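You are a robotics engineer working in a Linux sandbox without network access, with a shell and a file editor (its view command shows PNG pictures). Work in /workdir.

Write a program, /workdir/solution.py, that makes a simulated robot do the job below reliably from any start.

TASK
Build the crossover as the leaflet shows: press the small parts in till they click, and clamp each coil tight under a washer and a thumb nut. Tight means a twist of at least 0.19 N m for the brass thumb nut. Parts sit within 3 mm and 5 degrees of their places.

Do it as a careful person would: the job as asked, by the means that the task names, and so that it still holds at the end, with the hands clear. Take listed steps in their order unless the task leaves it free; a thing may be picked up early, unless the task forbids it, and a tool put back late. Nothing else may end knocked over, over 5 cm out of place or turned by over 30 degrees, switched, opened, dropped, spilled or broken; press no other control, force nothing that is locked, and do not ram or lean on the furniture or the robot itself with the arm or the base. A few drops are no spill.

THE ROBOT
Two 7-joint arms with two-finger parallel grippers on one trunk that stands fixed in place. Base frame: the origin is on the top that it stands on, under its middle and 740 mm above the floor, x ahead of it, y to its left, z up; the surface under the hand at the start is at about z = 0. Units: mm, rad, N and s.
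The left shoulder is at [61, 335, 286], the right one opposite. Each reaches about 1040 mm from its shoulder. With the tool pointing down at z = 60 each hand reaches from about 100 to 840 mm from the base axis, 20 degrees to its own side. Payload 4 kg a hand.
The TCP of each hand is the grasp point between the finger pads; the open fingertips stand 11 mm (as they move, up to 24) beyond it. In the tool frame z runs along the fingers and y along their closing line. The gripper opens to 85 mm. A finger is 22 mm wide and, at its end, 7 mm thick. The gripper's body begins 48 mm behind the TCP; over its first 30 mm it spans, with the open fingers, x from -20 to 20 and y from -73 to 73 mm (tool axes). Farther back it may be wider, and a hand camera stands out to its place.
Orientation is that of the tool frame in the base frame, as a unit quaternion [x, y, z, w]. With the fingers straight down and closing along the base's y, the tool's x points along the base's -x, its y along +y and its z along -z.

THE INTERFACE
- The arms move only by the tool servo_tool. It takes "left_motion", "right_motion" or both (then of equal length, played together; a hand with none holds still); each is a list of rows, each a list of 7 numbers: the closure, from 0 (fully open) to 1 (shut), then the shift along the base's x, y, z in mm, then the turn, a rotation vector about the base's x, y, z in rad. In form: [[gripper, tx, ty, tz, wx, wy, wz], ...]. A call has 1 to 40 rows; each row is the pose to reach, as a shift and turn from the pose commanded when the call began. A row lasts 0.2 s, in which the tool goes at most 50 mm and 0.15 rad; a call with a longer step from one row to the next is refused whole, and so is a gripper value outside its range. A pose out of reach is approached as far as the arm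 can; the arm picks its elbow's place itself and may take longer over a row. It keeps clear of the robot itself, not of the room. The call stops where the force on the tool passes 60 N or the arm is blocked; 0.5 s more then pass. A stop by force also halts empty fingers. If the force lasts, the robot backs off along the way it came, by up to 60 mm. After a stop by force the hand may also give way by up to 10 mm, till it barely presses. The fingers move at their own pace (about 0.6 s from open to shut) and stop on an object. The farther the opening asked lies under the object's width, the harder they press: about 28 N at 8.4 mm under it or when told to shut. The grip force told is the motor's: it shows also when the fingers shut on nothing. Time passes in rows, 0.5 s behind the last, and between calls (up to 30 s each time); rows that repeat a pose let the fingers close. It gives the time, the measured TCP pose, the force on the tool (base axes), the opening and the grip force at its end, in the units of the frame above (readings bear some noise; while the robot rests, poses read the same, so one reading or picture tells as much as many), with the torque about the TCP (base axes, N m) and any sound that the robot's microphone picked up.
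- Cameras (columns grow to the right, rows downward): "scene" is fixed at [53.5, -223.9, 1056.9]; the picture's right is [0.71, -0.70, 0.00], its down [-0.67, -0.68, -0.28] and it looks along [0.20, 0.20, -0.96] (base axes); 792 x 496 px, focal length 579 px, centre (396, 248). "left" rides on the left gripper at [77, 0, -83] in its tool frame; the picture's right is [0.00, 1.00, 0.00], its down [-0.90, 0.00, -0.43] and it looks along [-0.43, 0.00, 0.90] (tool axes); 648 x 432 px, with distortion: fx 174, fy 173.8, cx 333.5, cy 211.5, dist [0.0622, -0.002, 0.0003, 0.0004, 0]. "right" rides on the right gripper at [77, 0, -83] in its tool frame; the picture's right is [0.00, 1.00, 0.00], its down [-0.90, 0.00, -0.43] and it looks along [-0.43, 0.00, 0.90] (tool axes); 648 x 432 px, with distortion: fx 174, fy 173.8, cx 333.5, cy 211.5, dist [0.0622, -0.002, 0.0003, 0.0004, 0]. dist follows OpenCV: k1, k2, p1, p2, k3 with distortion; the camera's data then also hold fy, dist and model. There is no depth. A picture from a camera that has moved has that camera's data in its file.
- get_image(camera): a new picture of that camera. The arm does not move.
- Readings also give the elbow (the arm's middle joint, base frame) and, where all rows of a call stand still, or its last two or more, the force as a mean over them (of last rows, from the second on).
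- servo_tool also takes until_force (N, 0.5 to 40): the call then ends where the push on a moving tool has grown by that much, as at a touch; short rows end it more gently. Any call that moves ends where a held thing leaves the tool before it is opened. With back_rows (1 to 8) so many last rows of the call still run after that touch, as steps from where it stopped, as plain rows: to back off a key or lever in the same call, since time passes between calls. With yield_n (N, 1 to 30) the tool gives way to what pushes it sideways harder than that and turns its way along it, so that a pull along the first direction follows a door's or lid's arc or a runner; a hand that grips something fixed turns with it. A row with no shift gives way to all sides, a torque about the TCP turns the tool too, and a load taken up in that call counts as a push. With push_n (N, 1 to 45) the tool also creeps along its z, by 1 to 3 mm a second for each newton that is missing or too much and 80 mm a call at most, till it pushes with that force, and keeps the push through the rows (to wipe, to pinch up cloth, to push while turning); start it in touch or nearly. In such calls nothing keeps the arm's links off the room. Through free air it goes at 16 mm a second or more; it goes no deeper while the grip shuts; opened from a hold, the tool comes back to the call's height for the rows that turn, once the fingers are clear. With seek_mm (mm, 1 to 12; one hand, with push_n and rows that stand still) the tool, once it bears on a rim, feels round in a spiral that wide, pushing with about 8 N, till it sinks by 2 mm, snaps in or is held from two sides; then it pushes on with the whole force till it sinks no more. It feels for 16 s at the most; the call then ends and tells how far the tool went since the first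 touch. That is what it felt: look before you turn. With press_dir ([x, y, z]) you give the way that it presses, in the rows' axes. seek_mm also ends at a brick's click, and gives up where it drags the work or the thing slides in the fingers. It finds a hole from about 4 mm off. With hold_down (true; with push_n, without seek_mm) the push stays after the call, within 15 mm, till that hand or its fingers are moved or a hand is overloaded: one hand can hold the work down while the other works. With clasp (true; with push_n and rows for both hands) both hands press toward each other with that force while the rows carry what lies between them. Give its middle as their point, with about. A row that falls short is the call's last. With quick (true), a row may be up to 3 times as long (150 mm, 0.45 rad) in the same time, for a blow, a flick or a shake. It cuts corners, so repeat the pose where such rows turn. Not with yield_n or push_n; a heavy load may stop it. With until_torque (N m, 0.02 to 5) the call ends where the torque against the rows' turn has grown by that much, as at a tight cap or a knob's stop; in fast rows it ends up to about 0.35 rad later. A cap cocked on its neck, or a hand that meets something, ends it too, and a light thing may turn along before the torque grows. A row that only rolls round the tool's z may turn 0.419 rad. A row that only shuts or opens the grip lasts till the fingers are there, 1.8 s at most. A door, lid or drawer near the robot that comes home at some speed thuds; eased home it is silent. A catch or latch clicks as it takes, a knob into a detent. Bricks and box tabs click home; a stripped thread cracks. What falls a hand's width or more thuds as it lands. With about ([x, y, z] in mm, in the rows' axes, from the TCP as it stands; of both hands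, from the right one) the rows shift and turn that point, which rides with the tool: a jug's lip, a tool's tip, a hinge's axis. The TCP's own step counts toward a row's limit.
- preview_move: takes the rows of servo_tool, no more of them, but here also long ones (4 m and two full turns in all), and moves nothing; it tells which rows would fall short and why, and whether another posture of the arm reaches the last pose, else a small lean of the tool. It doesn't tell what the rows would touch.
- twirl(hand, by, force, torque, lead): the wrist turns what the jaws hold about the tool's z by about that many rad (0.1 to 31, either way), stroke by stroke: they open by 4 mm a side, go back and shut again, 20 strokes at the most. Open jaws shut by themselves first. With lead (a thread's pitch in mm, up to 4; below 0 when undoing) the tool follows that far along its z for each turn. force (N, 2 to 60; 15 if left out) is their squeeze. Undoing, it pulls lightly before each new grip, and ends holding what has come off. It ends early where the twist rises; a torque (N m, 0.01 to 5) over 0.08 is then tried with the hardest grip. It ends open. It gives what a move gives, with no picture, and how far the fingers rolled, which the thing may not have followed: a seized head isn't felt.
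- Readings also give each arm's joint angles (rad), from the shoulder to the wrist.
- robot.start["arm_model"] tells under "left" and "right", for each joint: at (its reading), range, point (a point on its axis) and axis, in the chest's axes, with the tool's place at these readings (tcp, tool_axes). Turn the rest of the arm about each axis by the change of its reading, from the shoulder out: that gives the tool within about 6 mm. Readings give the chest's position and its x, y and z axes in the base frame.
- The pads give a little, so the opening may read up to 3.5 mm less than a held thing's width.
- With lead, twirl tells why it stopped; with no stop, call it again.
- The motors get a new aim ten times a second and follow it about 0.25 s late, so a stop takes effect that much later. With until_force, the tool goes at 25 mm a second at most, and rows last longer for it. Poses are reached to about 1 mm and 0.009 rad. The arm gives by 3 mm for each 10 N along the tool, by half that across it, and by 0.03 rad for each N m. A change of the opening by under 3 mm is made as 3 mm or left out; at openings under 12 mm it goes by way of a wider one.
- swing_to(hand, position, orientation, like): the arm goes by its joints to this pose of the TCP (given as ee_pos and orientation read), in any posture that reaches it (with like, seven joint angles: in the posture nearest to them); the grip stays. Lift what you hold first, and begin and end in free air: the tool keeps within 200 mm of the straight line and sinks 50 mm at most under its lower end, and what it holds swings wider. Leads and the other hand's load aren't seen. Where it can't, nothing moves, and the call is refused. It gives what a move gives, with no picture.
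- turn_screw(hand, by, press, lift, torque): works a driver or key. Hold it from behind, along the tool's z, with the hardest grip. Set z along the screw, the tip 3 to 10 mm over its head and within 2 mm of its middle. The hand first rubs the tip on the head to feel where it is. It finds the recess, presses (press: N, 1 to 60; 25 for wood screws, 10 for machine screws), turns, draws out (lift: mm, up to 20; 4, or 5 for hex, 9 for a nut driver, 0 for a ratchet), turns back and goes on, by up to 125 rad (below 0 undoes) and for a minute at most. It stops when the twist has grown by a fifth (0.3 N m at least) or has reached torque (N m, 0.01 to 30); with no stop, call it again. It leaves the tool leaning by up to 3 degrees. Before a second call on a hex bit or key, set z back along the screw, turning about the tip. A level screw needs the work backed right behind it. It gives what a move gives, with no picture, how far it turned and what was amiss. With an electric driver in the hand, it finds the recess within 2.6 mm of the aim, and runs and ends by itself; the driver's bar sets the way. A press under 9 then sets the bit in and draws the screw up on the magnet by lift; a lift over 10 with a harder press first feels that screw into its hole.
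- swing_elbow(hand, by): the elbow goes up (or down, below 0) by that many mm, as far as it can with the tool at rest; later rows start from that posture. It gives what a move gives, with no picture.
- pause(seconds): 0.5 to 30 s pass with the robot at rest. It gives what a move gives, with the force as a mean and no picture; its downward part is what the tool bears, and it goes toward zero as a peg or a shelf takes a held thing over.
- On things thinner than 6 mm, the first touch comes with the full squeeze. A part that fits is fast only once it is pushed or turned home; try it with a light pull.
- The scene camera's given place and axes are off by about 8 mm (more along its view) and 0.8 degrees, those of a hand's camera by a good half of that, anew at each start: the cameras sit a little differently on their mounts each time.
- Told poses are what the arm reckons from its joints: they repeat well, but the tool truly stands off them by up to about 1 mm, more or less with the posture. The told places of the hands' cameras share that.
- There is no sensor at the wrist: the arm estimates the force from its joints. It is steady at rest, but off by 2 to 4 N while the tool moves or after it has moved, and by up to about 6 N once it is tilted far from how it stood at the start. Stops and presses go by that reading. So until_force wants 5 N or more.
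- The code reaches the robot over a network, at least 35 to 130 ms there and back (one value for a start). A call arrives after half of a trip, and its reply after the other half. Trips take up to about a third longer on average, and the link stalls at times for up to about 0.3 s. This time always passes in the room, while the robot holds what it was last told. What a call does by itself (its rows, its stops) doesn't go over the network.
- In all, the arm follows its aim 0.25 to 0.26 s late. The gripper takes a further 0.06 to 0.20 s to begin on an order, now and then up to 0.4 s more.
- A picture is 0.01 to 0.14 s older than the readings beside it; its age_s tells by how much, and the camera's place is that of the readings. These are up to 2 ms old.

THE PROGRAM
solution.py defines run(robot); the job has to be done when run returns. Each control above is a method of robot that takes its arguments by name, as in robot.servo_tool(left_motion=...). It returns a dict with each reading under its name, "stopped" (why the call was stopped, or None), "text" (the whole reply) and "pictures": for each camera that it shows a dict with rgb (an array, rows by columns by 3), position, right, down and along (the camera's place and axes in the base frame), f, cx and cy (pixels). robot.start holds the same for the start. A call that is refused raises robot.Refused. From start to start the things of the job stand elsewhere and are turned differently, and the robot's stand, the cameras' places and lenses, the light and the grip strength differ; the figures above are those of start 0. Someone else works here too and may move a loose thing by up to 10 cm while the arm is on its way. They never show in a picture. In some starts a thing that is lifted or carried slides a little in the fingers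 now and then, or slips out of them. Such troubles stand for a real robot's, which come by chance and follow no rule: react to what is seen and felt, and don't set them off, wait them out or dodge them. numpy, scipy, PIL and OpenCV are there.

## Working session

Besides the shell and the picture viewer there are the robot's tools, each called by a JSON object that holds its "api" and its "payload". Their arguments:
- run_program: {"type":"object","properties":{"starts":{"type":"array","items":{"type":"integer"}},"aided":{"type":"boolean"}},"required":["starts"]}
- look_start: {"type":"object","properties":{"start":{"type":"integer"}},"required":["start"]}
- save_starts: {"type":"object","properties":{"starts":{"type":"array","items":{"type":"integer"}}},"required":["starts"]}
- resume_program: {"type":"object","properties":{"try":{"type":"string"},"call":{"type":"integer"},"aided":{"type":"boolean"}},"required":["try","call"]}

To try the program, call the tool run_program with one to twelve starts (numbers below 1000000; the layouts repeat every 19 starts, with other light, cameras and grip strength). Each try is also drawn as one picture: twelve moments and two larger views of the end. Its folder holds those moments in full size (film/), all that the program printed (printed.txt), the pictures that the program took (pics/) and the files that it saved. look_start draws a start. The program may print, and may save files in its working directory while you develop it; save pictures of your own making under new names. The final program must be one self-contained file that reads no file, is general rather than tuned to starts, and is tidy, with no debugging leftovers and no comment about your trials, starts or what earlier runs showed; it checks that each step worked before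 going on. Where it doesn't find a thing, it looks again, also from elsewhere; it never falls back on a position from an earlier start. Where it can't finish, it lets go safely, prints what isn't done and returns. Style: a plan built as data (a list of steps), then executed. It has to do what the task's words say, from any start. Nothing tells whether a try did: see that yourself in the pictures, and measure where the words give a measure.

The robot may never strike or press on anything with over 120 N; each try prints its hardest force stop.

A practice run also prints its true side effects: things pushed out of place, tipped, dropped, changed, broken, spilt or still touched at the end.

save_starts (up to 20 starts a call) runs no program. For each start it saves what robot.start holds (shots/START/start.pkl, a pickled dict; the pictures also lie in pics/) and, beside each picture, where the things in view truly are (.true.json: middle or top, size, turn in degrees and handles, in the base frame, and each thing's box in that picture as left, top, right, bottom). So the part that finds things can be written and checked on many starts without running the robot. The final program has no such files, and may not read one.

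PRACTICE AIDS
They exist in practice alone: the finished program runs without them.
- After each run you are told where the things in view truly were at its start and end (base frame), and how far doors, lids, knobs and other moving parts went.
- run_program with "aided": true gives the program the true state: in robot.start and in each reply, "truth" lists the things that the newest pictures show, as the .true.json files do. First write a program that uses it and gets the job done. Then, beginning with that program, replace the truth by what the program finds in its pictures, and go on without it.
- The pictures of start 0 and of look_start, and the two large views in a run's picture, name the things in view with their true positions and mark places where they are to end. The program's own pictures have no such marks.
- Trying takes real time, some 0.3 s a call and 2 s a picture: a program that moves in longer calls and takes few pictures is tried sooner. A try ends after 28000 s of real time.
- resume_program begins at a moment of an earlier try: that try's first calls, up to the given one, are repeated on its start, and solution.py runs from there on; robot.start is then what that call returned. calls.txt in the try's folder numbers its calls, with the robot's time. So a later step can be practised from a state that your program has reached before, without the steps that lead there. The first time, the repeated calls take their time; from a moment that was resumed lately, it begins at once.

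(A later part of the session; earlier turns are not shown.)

View /workdir/v/a.png

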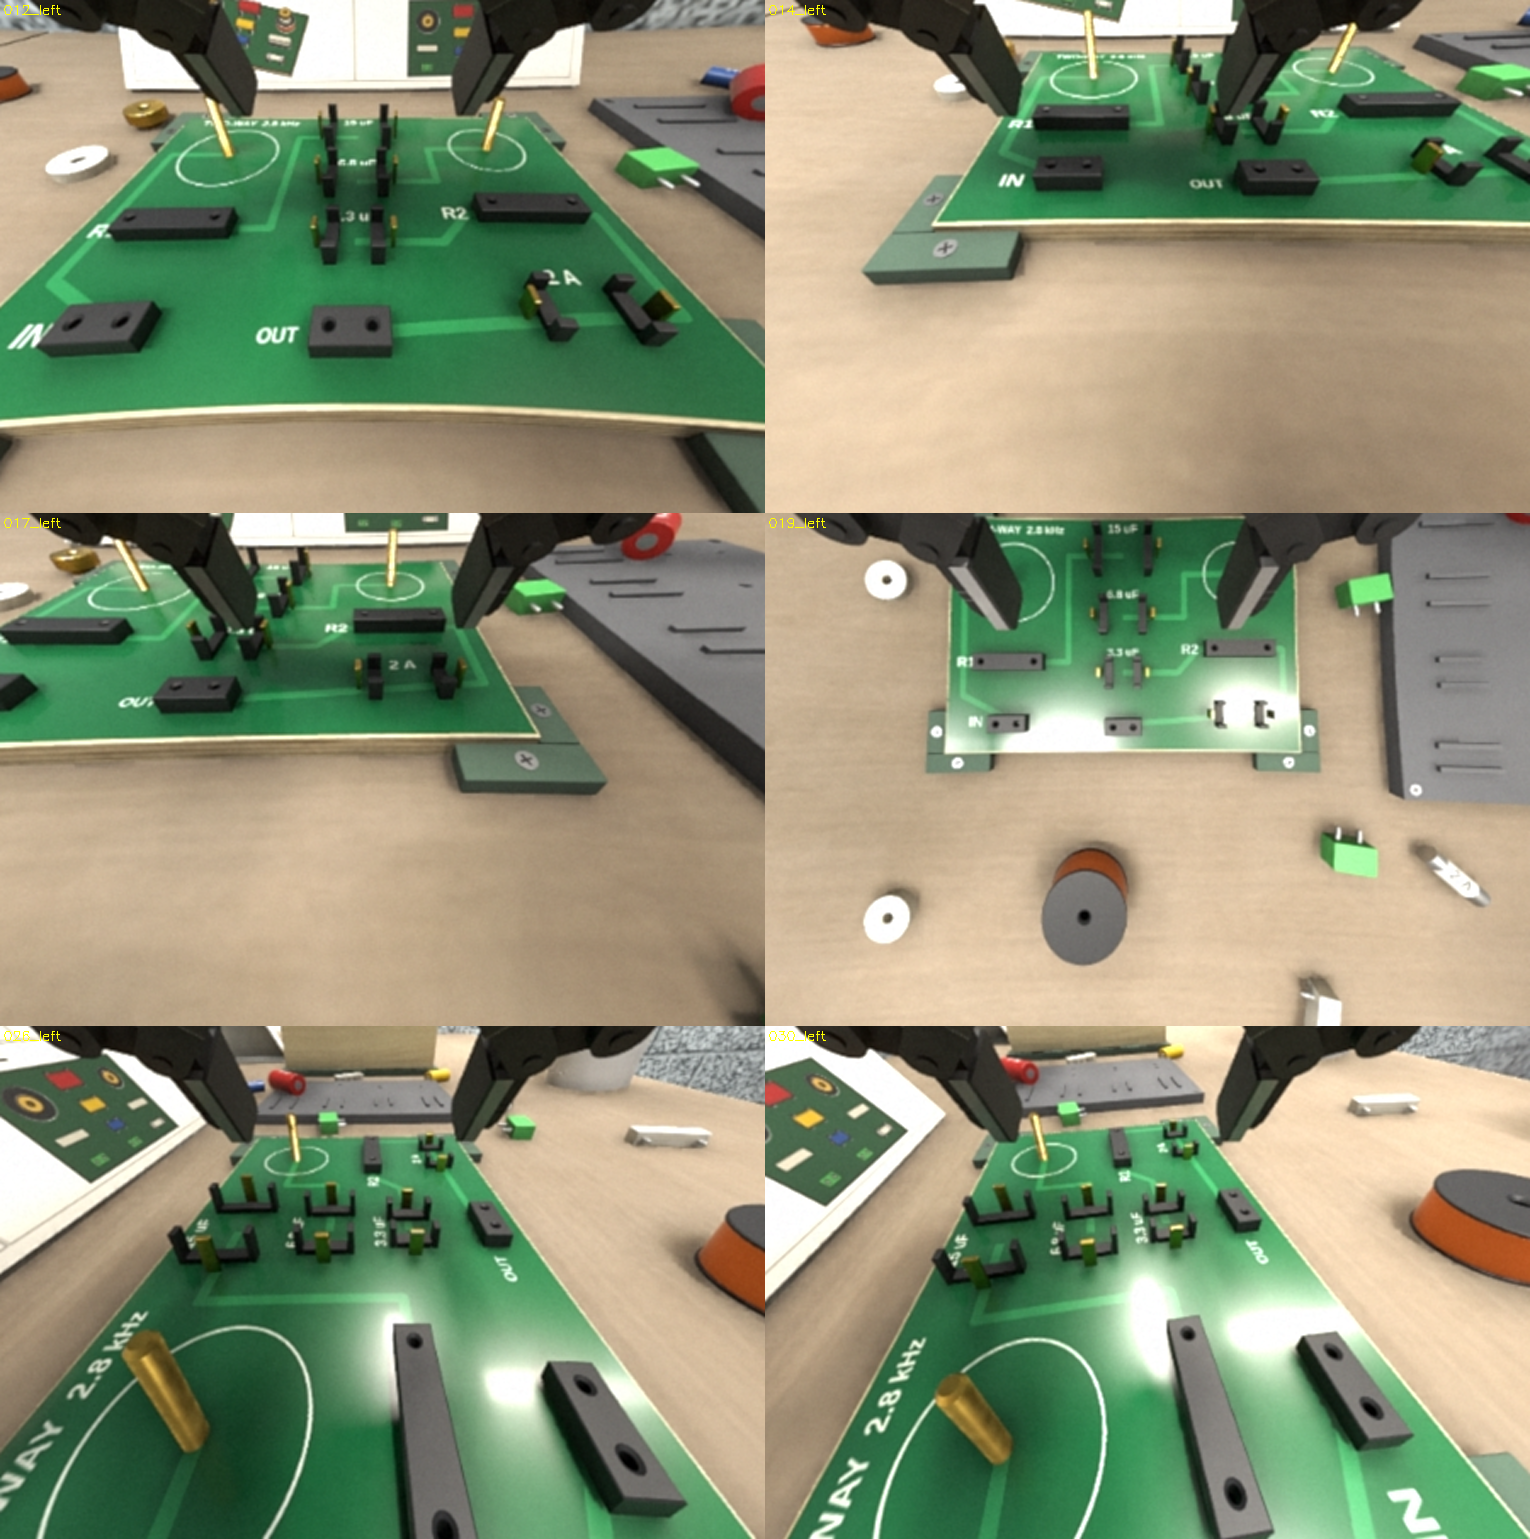

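```bash
cd /workdir; cat > cam0.py <<'EOF'
import numpy as np, cv2, pickle
from scipy.spatial.transform import Rotation as Rot
class Cam:
    def __init__(s,p,corr=None):
        s.rgb=p['rgb']; s.C=np.array(p['position'],float)
        R=np.array([p['right'],p['down'],p['along']],float).T
        u,_,vt=np.linalg.svd(R); s.R=u@vt
        if corr is not None:
            s.C=s.C+s.R@corr[:3]; s.R=s.R@Rot.from_rotvec(corr[3:6]).as_matrix()
        s.fx=p['f']; s.fy=p.get('fy',p['f']); s.cx=p['cx']; s.cy=p['cy']; s.d=np.array(p.get('dist',np.zeros(5)),float)
    def proj(s,P):
        q=(np.asarray(P,float)-s.C)@s.R; z=np.maximum(q[...,2],1e-3); x=q[...,0]/z; y=q[...,1]/z
        k1,k2,p1,p2,k3=s.d; r=np.minimum(x*x+y*y,12); f=1+r*(k1+r*(k2+r*k3))
        return np.stack([s.fx*(x*f+2*p1*x*y+p2*(r+2*x*x))+s.cx, s.fy*(y*f+p1*(r+2*y*y)+2*p2*x*y)+s.cy],-1)
def board2w(P,pose):
    c,s=np.cos(pose[2]),np.sin(pose[2]); P=np.asarray(P,float)
    return np.stack([pose[0]+c*P[...,0]-s*P[...,1],pose[1]+s*P[...,0]+c*P[...,1],P[...,2]],-1)
def ortho(cam,pose,z,x0,x1,y0,y1,res):
    X,Y=np.meshgrid(np.arange(x0,x1,res),np.arange(y1,y0,-res))
    uv=cam.proj(board2w(np.stack([X,Y,np.full_like(X,z,dtype=float)],-1),pose)).astype(np.float32)
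    return cv2.remap(cam.rgb,uv[...,0],uv[...,1],cv2.INTER_CUBIC)[...,::-1].copy()
EOF
python3 -c "
from cam0 import *
L=pickle.load(open('runs/004_start0/log.pkl','rb'))
pose=(390,20,-np.pi/2)
im=ortho(Cam(L[3][2]),pose,10,-150,150,-110,110,0.2)
for x in range(-140,141,20):
    cv2.putText(im,str(x),(int((x+150)*5)-10,12),0,0.45,(0,0,255),1); cv2.line(im,(int((x+150)*5),15),(int((x+150)*5),30),(0,0,255))
for y in range(-100,101,20):
    cv2.putText(im,str(y),(0,int((110-y)*5)),0,0.45,(0,0,255),1); cv2.line(im,(30,int((110-y)*5)),(45,int((110-y)*5)),(0,0,255))
cv2.imwrite('v/a.png',im)
import pickle
for s in range(0,19,3):
    d=pickle.load(open(f'shots/{s}/start.pkl','rb'))
    for h in ('left','right'):
        p=d['pictures'][h]; R=Rot.from_quat(d[h+'_orientation']).as_matrix()
        print(s,h,p['f'],p['fy'],p['cx'],p['cy'],p['dist'],np.round(R.T@(p['position']-np.array(d[h+'_ee_pos'])),1),np.round(R.T@p['along'],3))
"
```

```text
0 left 174.0 173.8 333.5 211.5 [ 0.0622 -0.002   0.0003  0.0004  0.    ] [ 76.    1.  -82.7] [-0.43  -0.001  0.903]
0 right 174.0 173.8 333.5 211.5 [ 0.0622 -0.002   0.0003  0.0004  0.    ] [ 77.   -0.1 -83.5] [-0.43  -0.001  0.903]
3 left 174.0 173.8 333.5 211.5 [ 0.0622 -0.002   0.0003  0.0004  0.    ] [ 77.6   0.1 -82.7] [-0.431 -0.     0.902]
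3 right 174.0 173.8 333.5 211.5 [ 0.0622 -0.002   0.0003  0.0004  0.    ] [ 77.1  -0.3 -83.4] [-0.432  0.002  0.902]
6 left 174.0 173.8 333.5 211.5 [ 0.0622 -0.002   0.0003  0.0004  0.    ] [ 76.3  -0.8 -82.8] [-0.43   0.001  0.903]
6 right 174.0 173.8 333.5 211.5 [ 0.0622 -0.002   0.0003  0.0004  0.    ] [ 76.6  -0.1 -83.4] [-0.432  0.001  0.902]
9 left 174.0 173.8 333.5 211.5 [ 0.0622 -0.002   0.0003  0.0004  0.    ] [ 76.5  -1.4 -82.8] [-0.431  0.     0.902]
9 right 174.0 173.8 333.5 211.5 [ 0.0622 -0.002   0.0003  0.0004  0.    ] [ 76.5   0.1 -83.5] [-0.43  -0.001  0.903]
12 left 174.0 173.8 333.5 211.5 [ 0.0622 -0.002   0.0003  0.0004  0.    ] [ 76.5   1.2 -82.7] [-0.43  -0.     0.903]
12 right 174.0 173.8 333.5 211.5 [ 0.0622 -0.002   0.0003  0.0004  0.    ] [ 77.2   0.1 -83.4] [-0.43   0.001  0.903]
15 left 174.0 173.8 333.5 211.5 [ 0.0622 -0.002   0.0003  0.0004  0.    ] [ 77.4  -1.  -82.7] [-0.429  0.001  0.903]
15 right 174.0 173.8 333.5 211.5 [ 0.0622 -0.002   0.0003  0.0004  0.    ] [ 76.9  -0.5 -83.1] [-0.431  0.001  0.902]
18 left 174.0 173.8 333.5 211.5 [ 0.0622 -0.002   0.0003  0.0004  0.    ] [ 78.2   0.  -82.9] [-0.43  -0.001  0.903]
18 right 174.0 173.8 333.5 211.5 [ 0.0622 -0.002   0.0003  0.0004  0.    ] [ 76.9  -0.4 -83.7] [-0.43  -0.001  0.903]
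```

View /workdir/v/a.png

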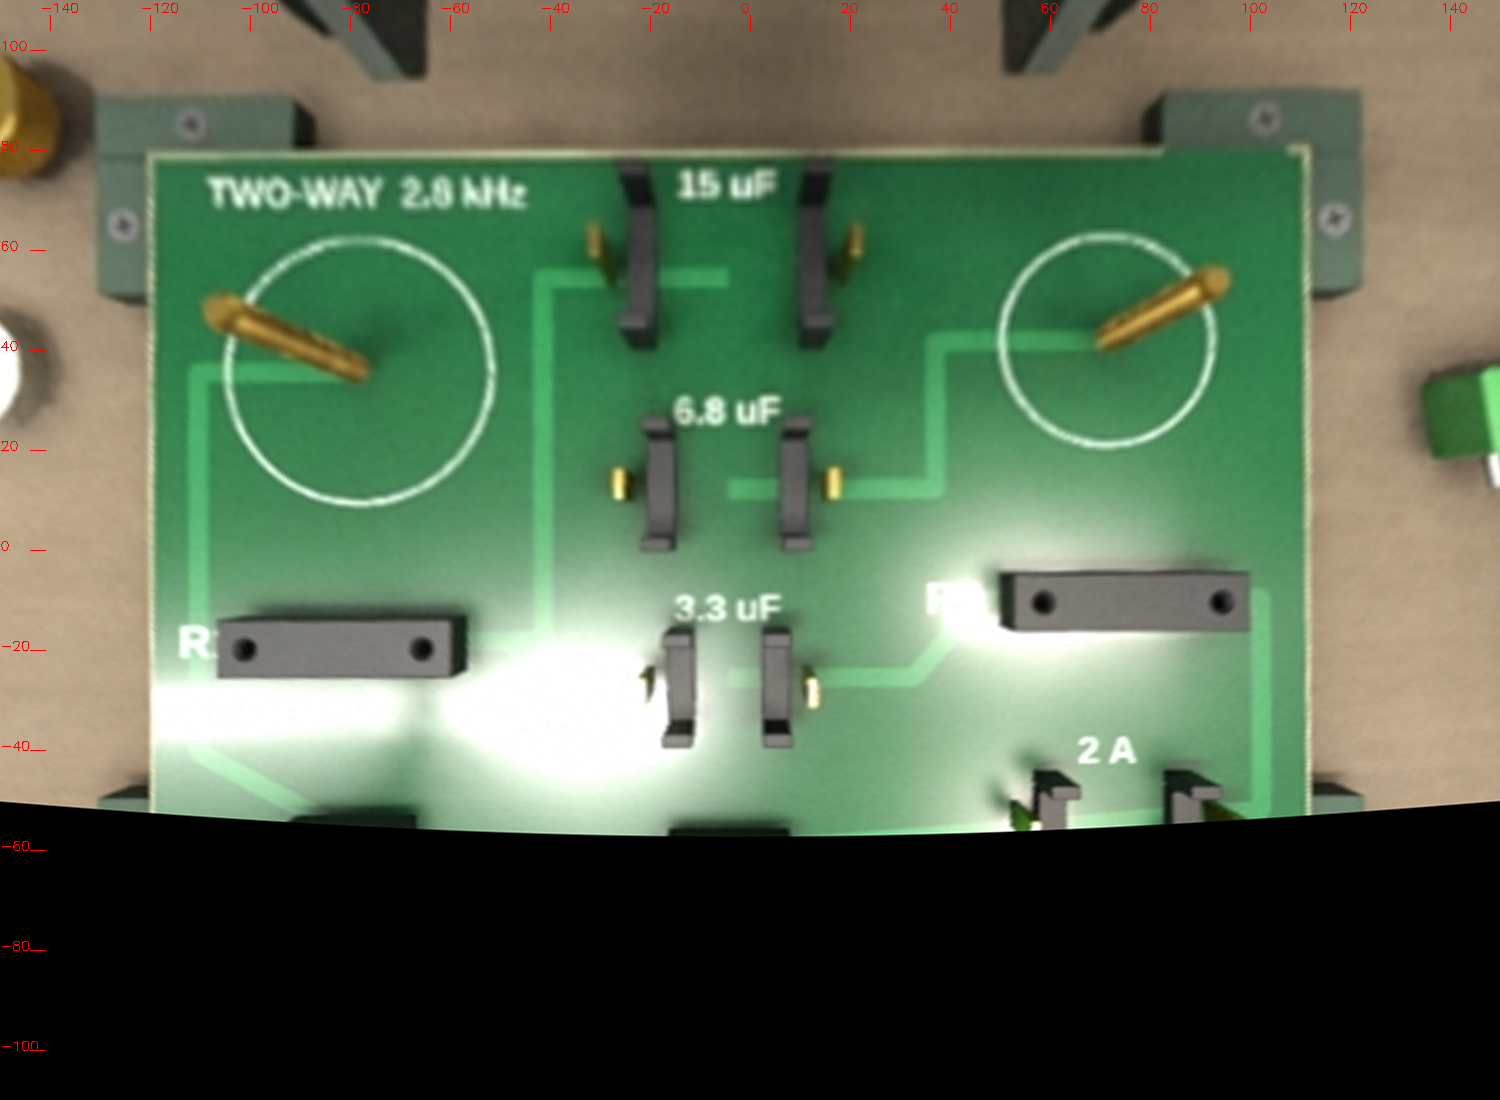

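```bash
cd /workdir; cat > ba.py <<'EOF'
from cam0 import *
from scipy.optimize import least_squares
from scipy.ndimage import map_coordinates, gaussian_filter1d
L=[l for l in pickle.load(open('runs/004_start0/log.pkl','rb')) if l[0]=='board']
for l in L:
    p=l[2];d=l[3];R=Rot.from_quat(d['left_orientation']).as_matrix()
    print(np.round(R.T@(p['position']-np.array(d['left_ee_pos'])),1),np.round(R.T@p['along'],3),np.round(R.T@p['right'],3))
pose=(390,20,-np.pi/2)
names=dict(zt=6,ax=-80,ay=38.5,ar=28.5,bx=80,by=45,br=23,hx=124.5,hy=84.5)
def model(m):
    t=np.linspace(0,2*np.pi,60,endpoint=False); P=[];T=[]
    for x,y,r in (m[1:4],m[4:7]):
        P.append(np.c_[x+r*np.cos(t),y+r*np.sin(t)]);T.append(np.c_[-np.sin(t),np.cos(t)])
    s=np.linspace(-.97,.97,30);o=np.ones_like(s)
    for k in (-1,1):
        P.append(np.c_[s*m[7],k*o*m[8]]);T.append(np.c_[o,0*o])
        P.append(np.c_[k*o*m[7],s*m[8]]);T.append(np.c_[0*o,o])
    P=np.vstack(P);T=np.vstack(T)
    return board2w(np.c_[P,np.full(len(P),m[0])],pose),board2w(np.c_[P+T*.1,np.full(len(P),m[0])],pose)
def ridge(cam,P,Q,rng):
    g=cam.rgb.astype(float).min(2)
    a=cam.proj(P);t=cam.proj(Q)-a;t/=np.linalg.norm(t,axis=1)[:,None];n=np.c_[-t[:,1],t[:,0]]
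    s=np.arange(-rng-4,rng+4.01,.25)
    pr=0
    for k in (-1,0,1):
        uv=a[:,None]+n[:,None]*s[None,:,None]+k*t[:,None]
        pr=pr+map_coordinates(g,[uv[...,1],uv[...,0]],order=3,mode='nearest')/3
    pr=gaussian_filter1d(pr,2,axis=1)
    sc=pr[:,12:-12]-np.maximum(pr[:,:-24],pr[:,24:]); sc2=pr[:,12:-12]-(pr[:,:-24]+pr[:,24:])/2
    i=np.clip(sc.argmax(1),3,sc.shape[1]-4);r=np.arange(len(i))
    w=sc[r,i]; off=s[12:-12][i]
    j=np.array([ii-3+np.argmax(sc2[k,ii-3:ii+4]) for k,ii in enumerate(i)]); j=np.clip(j,1,sc.shape[1]-2)
    off=s[12:-12][j]+.25*np.clip(.5*(sc2[r,j-1]-sc2[r,j+1])/(sc2[r,j-1]-2*sc2[r,j]+sc2[r,j+1]-1e-9),-1,1)
    ok=(w>18)&(a[:,0]>8)&(a[:,0]<640)&(a[:,1]>8)&(a[:,1]<424)&(((P-cam.C)@cam.R)[:,2]>20)
    return a+n*off[:,None],n,ok
N=len(L)
x=np.r_[np.array([4,0,0,0,0,0.]),list(names.values()),np.zeros(6*N),np.zeros(4)]
x[0]=-4
def cam(x,i):
    c=Cam(L[i][2],x[:6]+x[15+6*i:21+6*i]); c.cx+=x[-4];c.cy+=x[-3];c.fx*=1+x[-2];c.fy*=1+x[-2]; c.d=c.d+[x[-1],0,0,0,0]
    return c
for it,rng in enumerate((10,8,6,4,3,2,2)):
    P,Q=model(x[6:15]);obs=[ridge(cam(x,i),P,Q,rng) for i in range(N)]
    def res(x):
        P,_=model(x[6:15]);r=[]
        for i,(u,n,ok) in enumerate(obs): r.append((((cam(x,i).proj(P)-u)*n).sum(1)*np.where(np.arange(len(P))<120,1,.5))[ok])
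        return np.concatenate(r)
    def f(x):
        r=res(x); r=np.sign(r)*np.sqrt(np.log1p((r/(.15*rng))**2))*.15*rng
        pr=x[15:-4].reshape(-1,6)/np.array([.4,.4,.4,.002,.002,.002])*(1 if it>2 else 10)
        return np.r_[r/.3,pr.ravel(),x[-4:]/np.array([1,1,.01,.01])*(1 if it>4 else 100),(x[13]-124.5)*3]
    x=least_squares(f,x,x_scale='jac',max_nfev=15).x
    r=res(x);print(rng,len(r),np.round(np.median(abs(r)),3),np.round(x[:3],2),np.round(np.degrees(x[3:6]),2),np.round(x[6:15],2),np.round(x[-4:],4))
print(np.round(x[15:-4].reshape(-1,6)*[1,1,1,57,57,57],2))
pickle.dump([cam(x,i) for i in range(N)],open('cams4.pkl','wb'))
EOF
time python3 ba.py
```

```text
[ 76.2   1.  -82.7] [-0.431 -0.002  0.902] [-0.003  1.     0.   ]
[ 76.1   1.2 -82.6] [-0.431 -0.     0.902] [-0.001  1.    -0.001]
[ 76.2   1.2 -82.6] [-0.43  -0.003  0.903] [-0.002  1.     0.002]
[ 76.1   1.2 -82.6] [-0.431  0.001  0.902] [-0.001  1.    -0.001]
[ 76.9   0.9 -82.5] [-0.43  -0.003  0.903] [-0.003  1.     0.002]
[ 76.8   1.3 -82.5] [-0.43  -0.001  0.903] [-0.002  1.     0.   ]
[ 76.4   1.  -82.1] [-0.43  -0.003  0.903] [-0.001  1.     0.003]
[ 75.7   1.  -82.7] [-0.43   0.001  0.903] [-0.     1.    -0.001]
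[ 76.9   1.2 -83.2] [-0.431  0.001  0.902] [ 0.001  1.    -0.   ]
[ 77.8   0.7 -82.4] [-0.43  -0.001  0.903] [-0.001  1.     0.001]
[ 77.9   0.6 -83.1] [-0.431 -0.001  0.902] [0.001 1.    0.001]
[ 77.8   0.9 -83.1] [-0.431 -0.002  0.902] [-0.002  1.     0.001]
[ 77.8   0.8 -83.4] [-0.431 -0.002  0.902] [-0.002  1.     0.001]
[ 77.2   1.1 -83. ] [-0.428 -0.001  0.904] [-0.001  1.     0.001]
[ 75.4   0.1 -81.7] [-0.433  0.001  0.901] [-0.002  1.    -0.002]
[ 75.7  -0.5 -82.8] [-0.429 -0.     0.903] [-0.001  1.    -0.   ]
10 2537 0.218 [ -4.17   5.41 -11.15] [-0.04  0.03  0.21] [ 11.44 -79.97  38.7   28.11  81.1   44.73  22.23 124.64  83.39] [-0.019   0.0011  0.      0.    ]
8 2672 0.132 [ -4.22   5.17 -10.69] [-0.09  0.06  0.24] [ 11.16 -79.91  38.83  28.36  81.01  44.78  22.42 124.43  83.09] [-0.0169  0.     -0.     -0.0001]
6 2616 0.128 [ -4.24   5.01 -10.56] [-0.11  0.06  0.22] [ 11.06 -79.89  38.7   28.34  80.97  44.74  22.41 124.47  83.15] [-0.0187 -0.0006 -0.     -0.0001]
4 2549 0.067 [-4.85  4.21 -9.89] [-0.05  0.1   0.25] [ 10.19 -79.26  37.63  28.3   81.35  43.59  22.37 124.29  84.12] [-0.0032 -0.0004 -0.     -0.    ]
3 2471 0.06 [-4.81  4.25 -9.99] [-0.04  0.09  0.23] [ 10.29 -79.29  37.5   28.3   81.32  43.53  22.38 124.29  84.23] [-0.0033 -0.0003 -0.     -0.    ]
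2 2436 0.057 [-5.07  4.34 -9.81] [0.01 0.04 0.25] [ 10.5  -79.39  37.52  28.3   81.29  43.56  22.4  124.34  84.27] [-0.4448 -0.1778 -0.0024 -0.0006]
2 2437 0.057 [-5.08  4.35 -9.8 ] [0.02 0.04 0.25] [ 10.51 -79.39  37.51  28.3   81.29  43.56  22.4  124.34  84.27] [-0.448  -0.1878 -0.0026 -0.0006]
[[ 0.14 -0.26  0.08  0.07  0.02 -0.02]
 [-0.12 -0.39  0.06  0.1   0.03 -0.01]
 [ 0.02 -0.34 -0.4   0.08  0.03 -0.04]
 [-0.07 -0.37 -0.21  0.06 -0.02 -0.03]
 [ 0.1  -0.36 -0.82  0.04  0.03 -0.07]
 [ 0.22 -0.51 -0.78  0.03  0.04 -0.04]
 [ 0.11 -0.41 -1.03  0.03  0.06 -0.05]
 [ 0.1  -0.02  0.28  0.04  0.04 -0.02]
 [-0.27  0.08  0.33 -0.   -0.07  0.02]
 [-0.22  0.96  0.41 -0.14 -0.06  0.03]
 [-0.71  0.24  0.57 -0.02 -0.1   0.01]
 [-0.31  0.58  0.57 -0.05 -0.09  0.03]
 [-0.33  0.66  0.81 -0.05 -0.07  0.04]
 [-0.13  0.53  0.73 -0.17 -0.05  0.05]
 [ 0.54 -0.13 -0.52  0.07  0.05  0.03]
 [ 0.93 -0.26 -0.09 -0.06  0.15  0.06]]
real	0m8.866s
user	0m13.395s
sys	0m0.092s
```

```bash
cd /workdir; cat > t1.py <<'EOF'
from cam0 import *
from scipy.optimize import least_squares
L=[l for l in pickle.load(open('runs/004_start0/log.pkl','rb')) if l[0]=='board']
C=pickle.load(open('cams4.pkl','rb'))
Ct=np.array([c.C for c in C]);Rt=np.array([c.R for c in C])
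Re=np.array([Rot.from_quat(l[3]['left_orientation']).as_matrix() for l in L]);pe=np.array([l[3]['left_ee_pos'] for l in L])
Rc=np.array([Cam(l[2]).R for l in L]);pc=np.array([l[2]['position'] for l in L])
for nm,p,R in (('ee',pe,Re),('cam',pc,Rc)):
    f=lambda x:(p+R@x[:3]+x[3:]-Ct).ravel()
    s=least_squares(f,np.zeros(6));print(nm,np.round(s.x,2),s.fun.std());print(np.round(s.fun.reshape(-1,3).T,1))
print(np.round((pc-pe-Re@[77,0,-83]).T,1))
for R in (Re,Rc):
    d=Rot.from_matrix(np.transpose(R,(0,2,1))@Rt); m=d.mean(); print(np.round(np.degrees((m.inv()*d).as_rotvec()).T,2))
EOF
python3 t1.py
```

```text
ee [ 76.51  -4.36 -95.01  -0.21   0.35  -1.74] 0.24930428790306136
[[-0.  -0.   0.2  0.1  0.4  0.4  0.1 -0.1 -0.  -0.   0.6 -0.2 -0.  -0.3
  -0.6 -0.5]
 [-0.1 -0.  -0.2 -0.1  0.  -0.4 -0.1 -0.1 -0.2 -0.2  0.2  0.3  0.4  0.
   0.2  0.1]
 [-0.   0.1 -0.3 -0.1 -0.   0.1 -0.   0.2 -0.4  0.1  0.3 -0.  -0.2  0.
   0.5 -0.2]]
cam [ -4.52   5.2  -10.35  -0.86  -0.56  -0.9 ] 0.1888225481923524
[[-0.1 -0.   0.1  0.1  0.1  0.2  0.3 -0.  -0.  -0.1  0.4  0.1  0.1 -0.4
  -0.3 -0.3]
 [-0.1  0.1 -0.   0.1 -0.1 -0.2 -0.1 -0.1 -0.2 -0.   0.1  0.1  0.3  0.
   0.1  0.2]
 [ 0.1  0.2 -0.3 -0.1 -0.1  0.  -0.2 -0.   0.2 -0.1  0.2 -0.   0.1  0.4
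  -0.5 -0. ]]
[[ 0.8  0.9  0.8  0.9  0.3  0.4  1.   1.1  0.9  0.7  0.6  1.   0.9  0.8
   1.   0.7]
 [ 1.   1.2  1.2  1.2  0.9  1.3  1.   1.   0.8  0.8  0.8  0.6  0.7  0.8
   1.2  1.2]
 [-0.3 -0.4 -0.4 -0.4 -0.4 -0.4 -0.5 -0.8  0.2 -0.6 -0.5 -0.3 -0.  -0.
  -1.3 -0.2]]
[[ 0.04  0.04  0.15  0.01  0.05  0.07  0.04  0.09 -0.04 -0.09 -0.04 -0.1
  -0.08 -0.03 -0.11  0.02]
 [-0.02  0.08 -0.08  0.09 -0.09  0.04 -0.08  0.14  0.04 -0.09 -0.09 -0.13
  -0.11 -0.06  0.19  0.18]
 [ 0.09  0.01 -0.02 -0.01  0.01 -0.01 -0.12 -0.03 -0.1   0.01 -0.13  0.04
   0.07  0.    0.11  0.08]]
[[ 0.07  0.1   0.08  0.06  0.04  0.03  0.03  0.04 -0.   -0.14 -0.02 -0.05
  -0.05 -0.17  0.07 -0.06]
 [ 0.02  0.03  0.03 -0.02  0.04  0.04  0.06  0.04 -0.07 -0.06 -0.1  -0.09
  -0.07 -0.05  0.05  0.15]
 [-0.02 -0.01 -0.04 -0.03 -0.07 -0.04 -0.05 -0.02  0.02  0.03  0.01  0.03
   0.04  0.05  0.03  0.06]]
```

```bash
cd /workdir; cat > t2.py <<'EOF'
from cam0 import *
C=pickle.load(open('cams4.pkl','rb'))
for c in C: c.C=c.C+[0,0,1.5]
pose=(390,20,-np.pi/2)
def med(z,x0,x1,y0,y1,res,idx):
    S=[]
    for i in idx:
        im=ortho(C[i],pose,z,x0,x1,y0,y1,res).astype(float); im[im.sum(2)==0]=np.nan; S.append(im)
    return np.nan_to_num(np.nanmedian(S,0)).astype(np.uint8)
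im=med(12,-150,150,-110,110,0.2,[0,1,2,3,7,8,9,13,14,15])
for x in range(-140,141,20):
    cv2.putText(im,str(x),(int((x+150)*5)-10,12),0,0.45,(0,0,255),1)
    for y in range(-100,101,20): cv2.circle(im,(int((x+150)*5),int((110-y)*5)),1,(0,0,255),-1)
for y in range(-100,101,20): cv2.putText(im,str(y),(0,int((110-y)*5)),0,0.45,(0,0,255),1)
cv2.imwrite('v/a.png',im)
# holes
from scipy.optimize import least_squares
for nm,(x,y) in dict(R1a=(-97,-22),R1b=(-61,-22),R2a=(63,-12),R2b=(99,-12),INa=(-86,-64),INb=(-72,-64),OUTa=(-6,-66),OUTb=(8,-66)).items():
    X=np.array([x,y,19.])
    for it in range(4):
        obs=[]
        for i in [0,1,2,3,7,8,9,13,14,15,4,10]:
            o=ortho(C[i],pose,X[2],X[0]-4,X[0]+4.01,X[1]-4.01,X[1]+4,0.1).astype(float).mean(2)
            gx,gy=np.meshgrid(np.arange(o.shape[1])*.1-4,4-np.arange(o.shape[0])*.1); r=np.hypot(gx,gy)
            ref=np.median(o[(r>3.3)&(r<4)])
            if o.min()==0 or ref<40 or ref>170: continue
            w=np.clip((ref*.85-o)/(ref*.3),0,1)*(r<4)
            if w.sum()<100: continue
            obs.append((i,C[i].proj(board2w([X[0]+(w*gx).sum()/w.sum(),X[1]+(w*gy).sum()/w.sum(),X[2]],pose)),np.sqrt(w.sum()*.01/np.pi)))
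        s=least_squares(lambda X:np.concatenate([C[i].proj(board2w(X,pose))-u for i,u,_ in obs]),X,loss='cauchy',f_scale=.3);X=s.x
    print(nm,np.round(X,2),len(obs),np.round(np.median(abs(s.fun)),2),np.round(np.median([o[2] for o in obs]),2))
EOF
python3 t2.py 2>/dev/null
```

```text
R1a [-98.31 -20.89  20.31] 11 0.09 2.3
R1b [-62.23 -20.89  20.49] 12 0.08 2.32
R2a [ 63.96 -11.85  20.47] 12 0.09 2.24
R2b [100.06 -11.85  20.36] 11 0.13 2.26
INa [-87.21 -63.87  20.61] 9 0.11 2.44
INb [-73.22 -63.84  20.64] 10 0.11 2.39
OUTa [ -7.19 -66.9   20.59] 11 0.1 2.42
OUTb [  6.83 -66.88  20.67] 11 0.07 2.39
```

View /workdir/v/a.png

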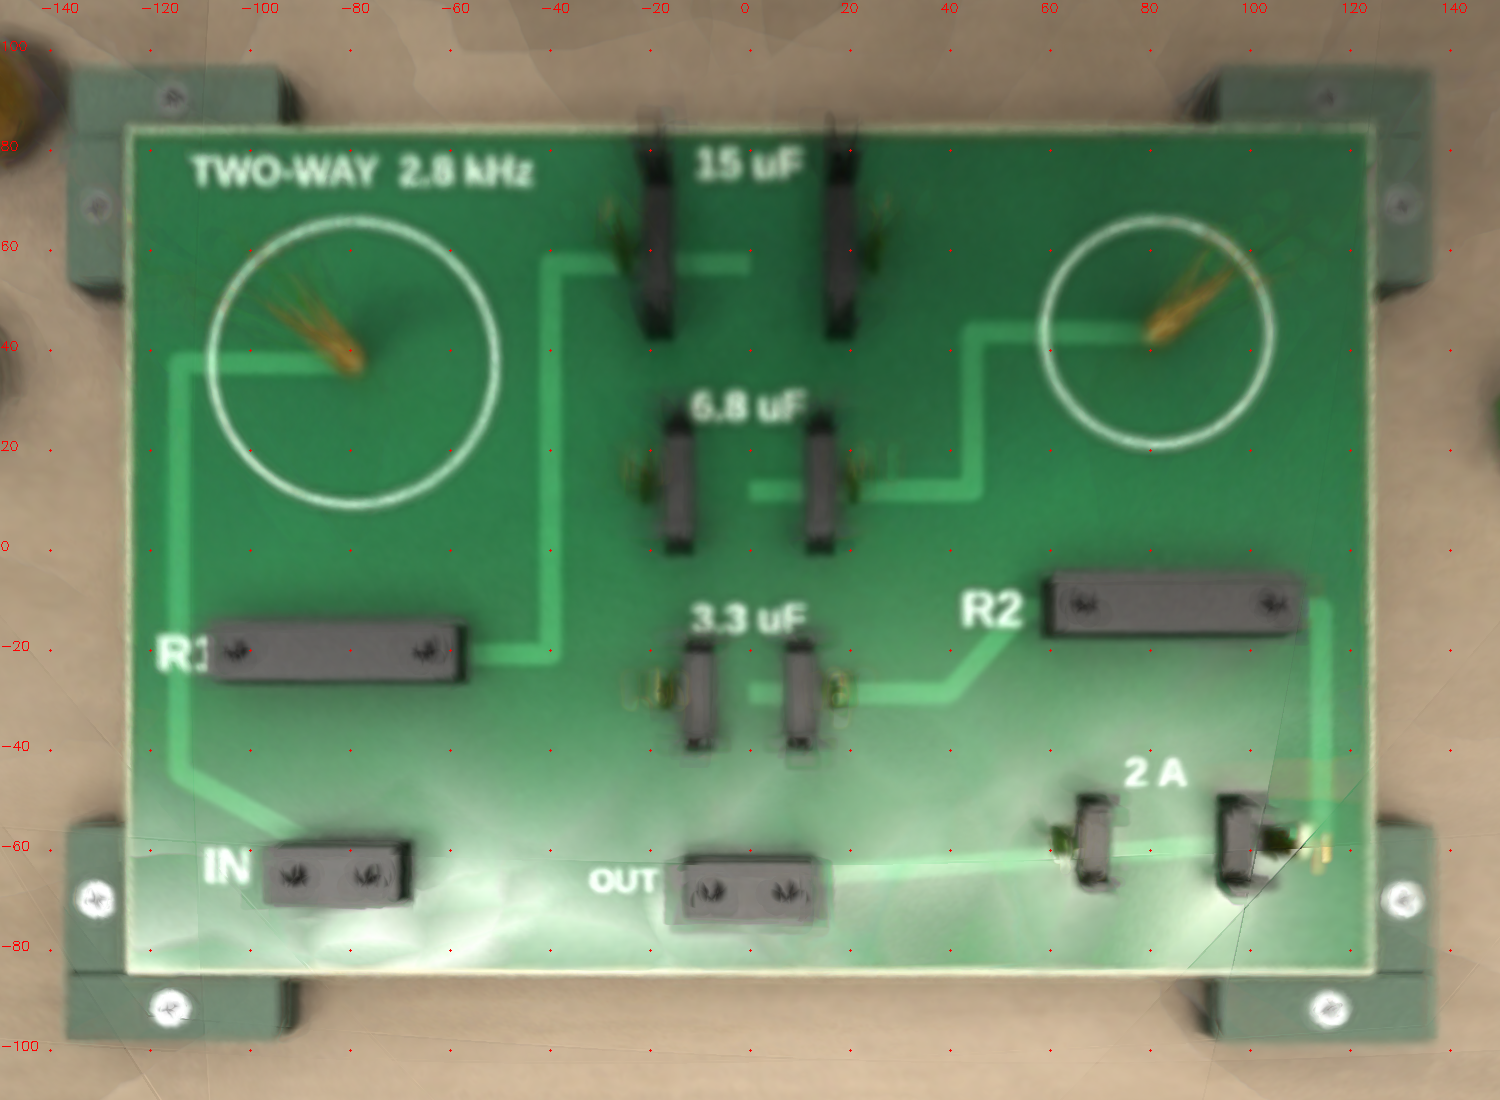

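```bash
cd /workdir; cat > t3.py <<'EOF'
from cam0 import *
C=pickle.load(open('cams4.pkl','rb'))
for c in C: c.C=c.C+[0,0,1.5]
pose=(390,20,-np.pi/2)
def plane(c,ax,val,a0,a1,z0,z1,res):
    A,Z=np.meshgrid(np.arange(a0,a1,res),np.arange(z1,z0,-res));V=np.full_like(A,val,dtype=float)
    P=np.stack([V,A,Z] if ax=='x' else [A,V,Z],-1)
    uv=c.proj(board2w(P,pose)).astype(np.float32)
    im=cv2.remap(c.rgb,uv[...,0],uv[...,1],cv2.INTER_CUBIC)[...,::-1].copy()
    im=(255*(im/255.)**.7).astype(np.uint8)
    for a in range(int(np.ceil(a0/10))*10,a1,10):
        cv2.putText(im,str(a),(int((a-a0)/res)-8,12),0,0.4,(0,0,255),1)
        for z in range(z0+2,z1,4): cv2.circle(im,(int((a-a0)/res),int((z1-z)/res)),1,(0,0,255),-1)
    for z in range(z0+2,z1,4): cv2.putText(im,str(z),(0,int((z1-z)/res)+4),0,0.4,(0,0,255),1)
    return im
r=1/10
a=plane(C[10],'x',-17,-50,90,10,42,r)
b=plane(C[6],'y',-29,-30,110,10,42,r)
c=plane(C[6],'y',-60,-30,110,10,36,r)
d=np.hstack([plane(C[4],'y',38,-115,-45,10,60,r),plane(C[4],'y',44,45,115,10,60,r)])
cv2.imwrite('v/a.png',np.vstack([a,b,c,d]))
EOF
python3 t3.py
```

```text
(no output)
```

View /workdir/v/a.png

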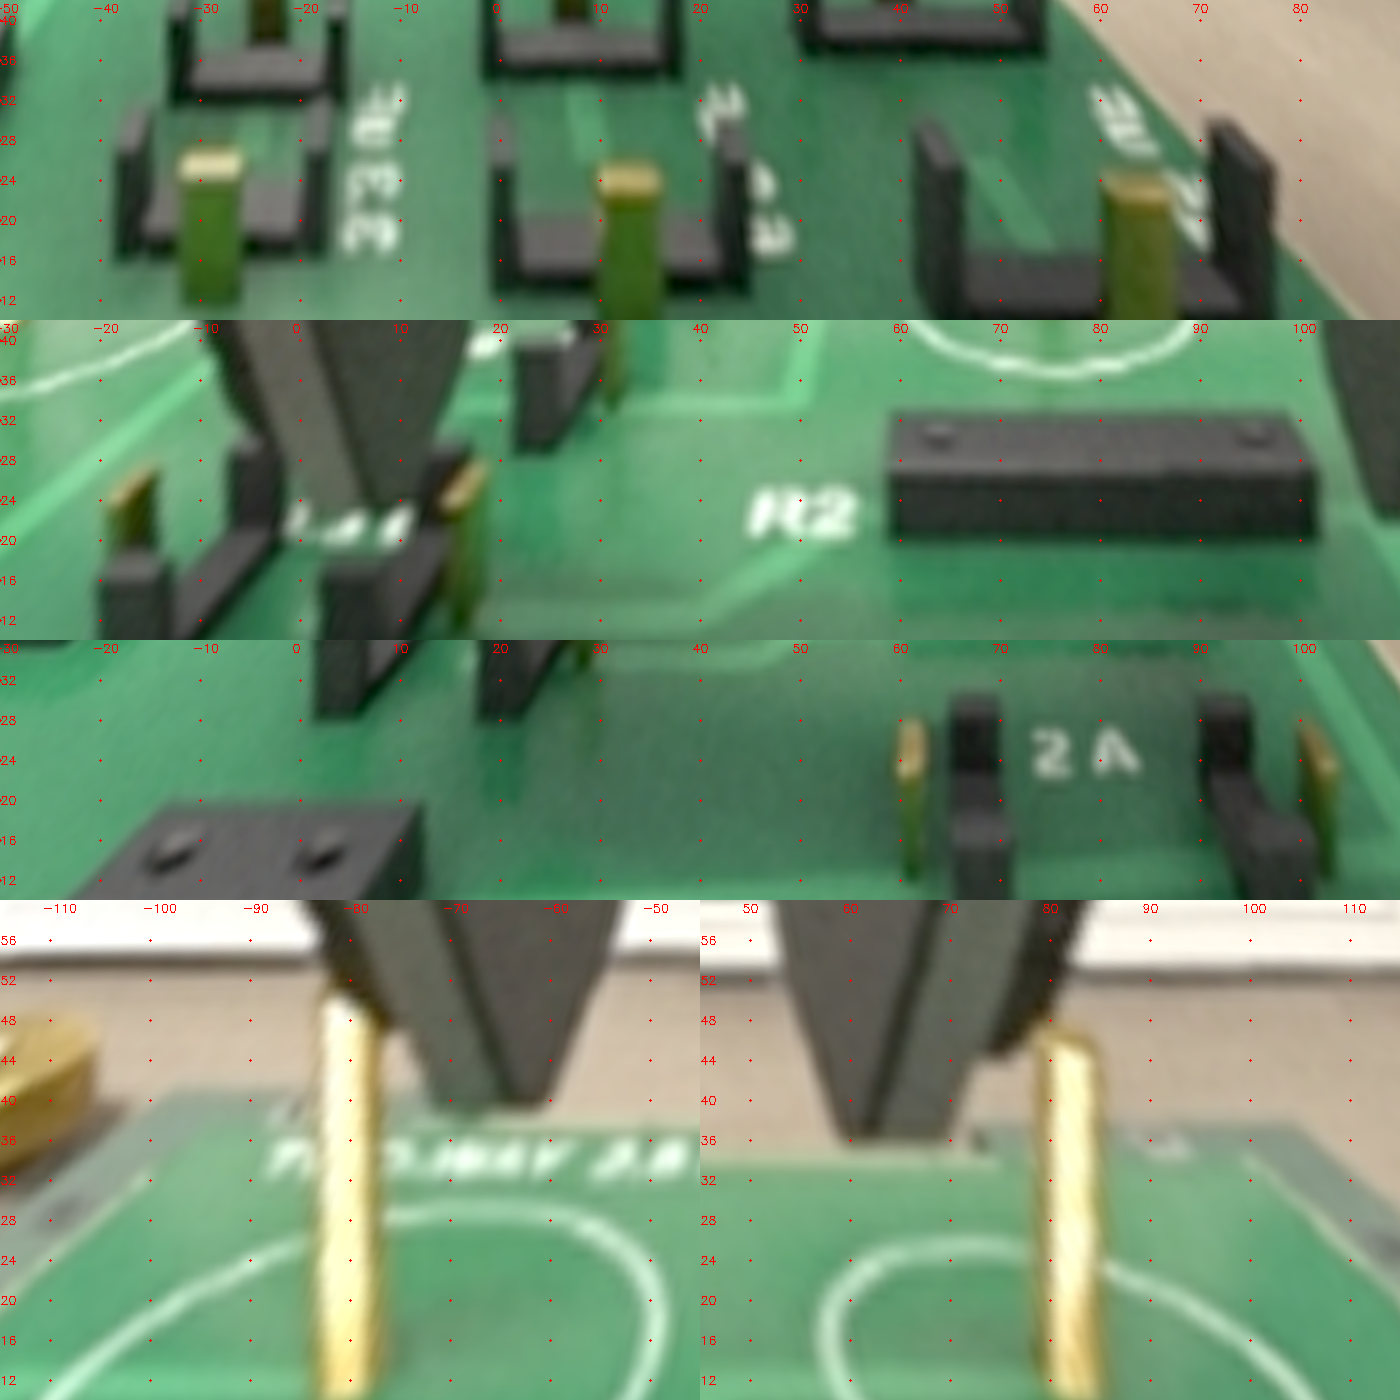

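```bash
cd /workdir; cat > xlib.py <<'EOF'
import numpy as np, cv2, pickle
from scipy.spatial.transform import Rotation as Rot
def ori(yaw,t=0,s=0): return Rot.from_euler('z', yaw).as_matrix() @ Rot.from_euler('x', s).as_matrix() @ Rot.from_euler('y', -t).as_matrix() @ np.diag([-1.,1,-1])
def tip(w): return -32.8+np.sqrt(57.1**2-(w/2-4.9)**2)
STD={'stopped','text','time','truth','pictures','chest position','chest axes'}
class A:
    def __init__(s, robot):
        s.r = robot; s.last = robot.start; s.g={h:(1. if s.last[h+'_grasp_force']>5 else float(np.clip(1-s.last[h+'_grip_width']/85,0,1))) for h in ('left','right')}; s.log=[]
    def pose(s, h):
        return np.array(s.last[h+'_ee_pos']), Rot.from_quat(s.last[h+'_orientation']).as_matrix()
    def rep(s,h,tag):
        r=s.last
        ex={k:v for k,v in r.items() if k not in STD and not k.startswith(('left_','right_','left joints','right joints')) and not k.startswith('stopped in')}
        print(tag,r['time'],(r['stopped'] or '')[:70],r[h+'_ee_pos'],'F',r[h+'_contact_force'],'w',r[h+'_grip_width'],r[h+'_grasp_force'],ex or '')
    def sv(s,h,rows,tag=None,**k):
        s.last = s.r.servo_tool(**{h+'_motion': rows}, **k)
        if tag or s.last['stopped']: s.rep(h,tag)
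        return s.last
    def move(s, h, p, R=None, w=None, step=40, tag=None, **k):
        p0, R0 = s.pose(h)
        if R is None: R=R0
        if w is not None: s.g[h]=1-w/85
        d = np.array(p)-p0; w = Rot.from_matrix(R@R0.T).as_rotvec()
        n = int(max(1, np.ceil(np.linalg.norm(d)/step), np.ceil(np.linalg.norm(w)/0.13)))
        return s.sv(h,[[s.g[h], *(d*(i+1)/n), *(w*(i+1)/n)] for i in range(n)],tag,**k)
    def fine(s,h,p,R=None):
        for i in range(4):
            if np.linalg.norm((s.pose(h)[0]-p)[:2])<.4 and i: break
            s.move(h,p,R)
    def grip(s,h,w,tag=None):
        s.g[h]=1-w/85; return s.sv(h,[[s.g[h],0,0,0,0,0,0]],tag)
    def dz(s,h,d,step=40,tag=None,**k):
        n=int(np.ceil(abs(d)/step)); return s.sv(h,[[s.g[h],0,0,d*(i+1)/n,0,0,0] for i in range(n)],tag,**k)
    def shot(s,h,tag=''):
        r = s.r.get_image(camera=h)
        s.log.append((tag, h, r['pictures'][h], {k:v for k,v in s.last.items() if k not in ('pictures','truth')}, r.get('truth')))
        return r
    def truth(s,name,near):
        r=s.r.get_image(camera='scene'); T=r['truth']; T=T['things'] if isinstance(T,dict) else T
        c=[t for t in T if name in t['name']]
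        t=min(c,key=lambda t:np.hypot(*(np.array(t['centre'][:2])-near[:2]))) if c else None
        print('   truth',t and (t['name'],t['centre'],t['yaw'],t['tilt'])); return t
    def save(s): pickle.dump(s.log,open('log.pkl','wb'))
def B(X,Y,z): return np.array([390+Y,20-X,z],float)
EOF
cp xlib.py solution.py; cat >> solution.py <<'EOF'
def run(robot):
    a=A(robot); h='right'
    a.move('left',[330,120,200],ori(0))
    a.move(h,[330,-200,260],ori(np.pi/2,1.2)); a.shot(h,'hand')
    a.move('left',[330,120,200],ori(np.pi/2)); a.shot(h,'hand')
    a.grip('left',20); a.shot(h,'hand'); a.grip('left',85)
    a.move('left',[330,120,200],ori(0))
    a.move(h,[330,-200,260],ori(np.pi/2))
    a.move('left',[300,330,250],ori(0))
    for name,c,yaw,D,XY in (('blue',[543,-306,8],-144+180,16,(0,-29)),('yellow',[265,-360,10],-149+180,20,(0,12)),('red',[482,-258,25],-42+180,26,(0,58)),('fuse',[226,-199,6],-132+180,12,(82,-59.5))):
        print('==',name)
        R=ori(np.radians(yaw)); z=c[2]-3+tip(D)
        a.move(h,[c[0],c[1],120],R,D+14); a.move(h,[c[0],c[1],z+20],R); a.shot(h,'pre'); a.fine(h,[c[0],c[1],z],R); a.grip(h,0,'closed'); a.shot(h,'closed')
        off=np.array(c)-a.pose(h)[0]; off=R.T@off; off[1]=0
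        a.dz(h,90,tag='lift'); a.shot(h,'lift'); R=ori(np.pi/2)
        a.move(h,B(*XY,120),R); a.fine(h,B(*XY,15+D/2+16)-R@off,R); a.shot(h,'hover'); a.rep(h,'hover')
        for i in range(9): a.dz(h,-2,tag='  dn')
        a.shot(h,'in')
        a.grip(h,D+8,'open'); a.dz(h,30); a.truth(name,B(*XY,0)); a.grip(h,0); a.shot(h,'rel')
        a.dz(h,-30,step=1,tag='press',until_force=12); a.dz(h,-5,step=.5,tag='press',until_force=25)
        a.dz(h,60); a.truth(name,B(*XY,0))
    a.save()
EOF
```

```text
(no output)
```

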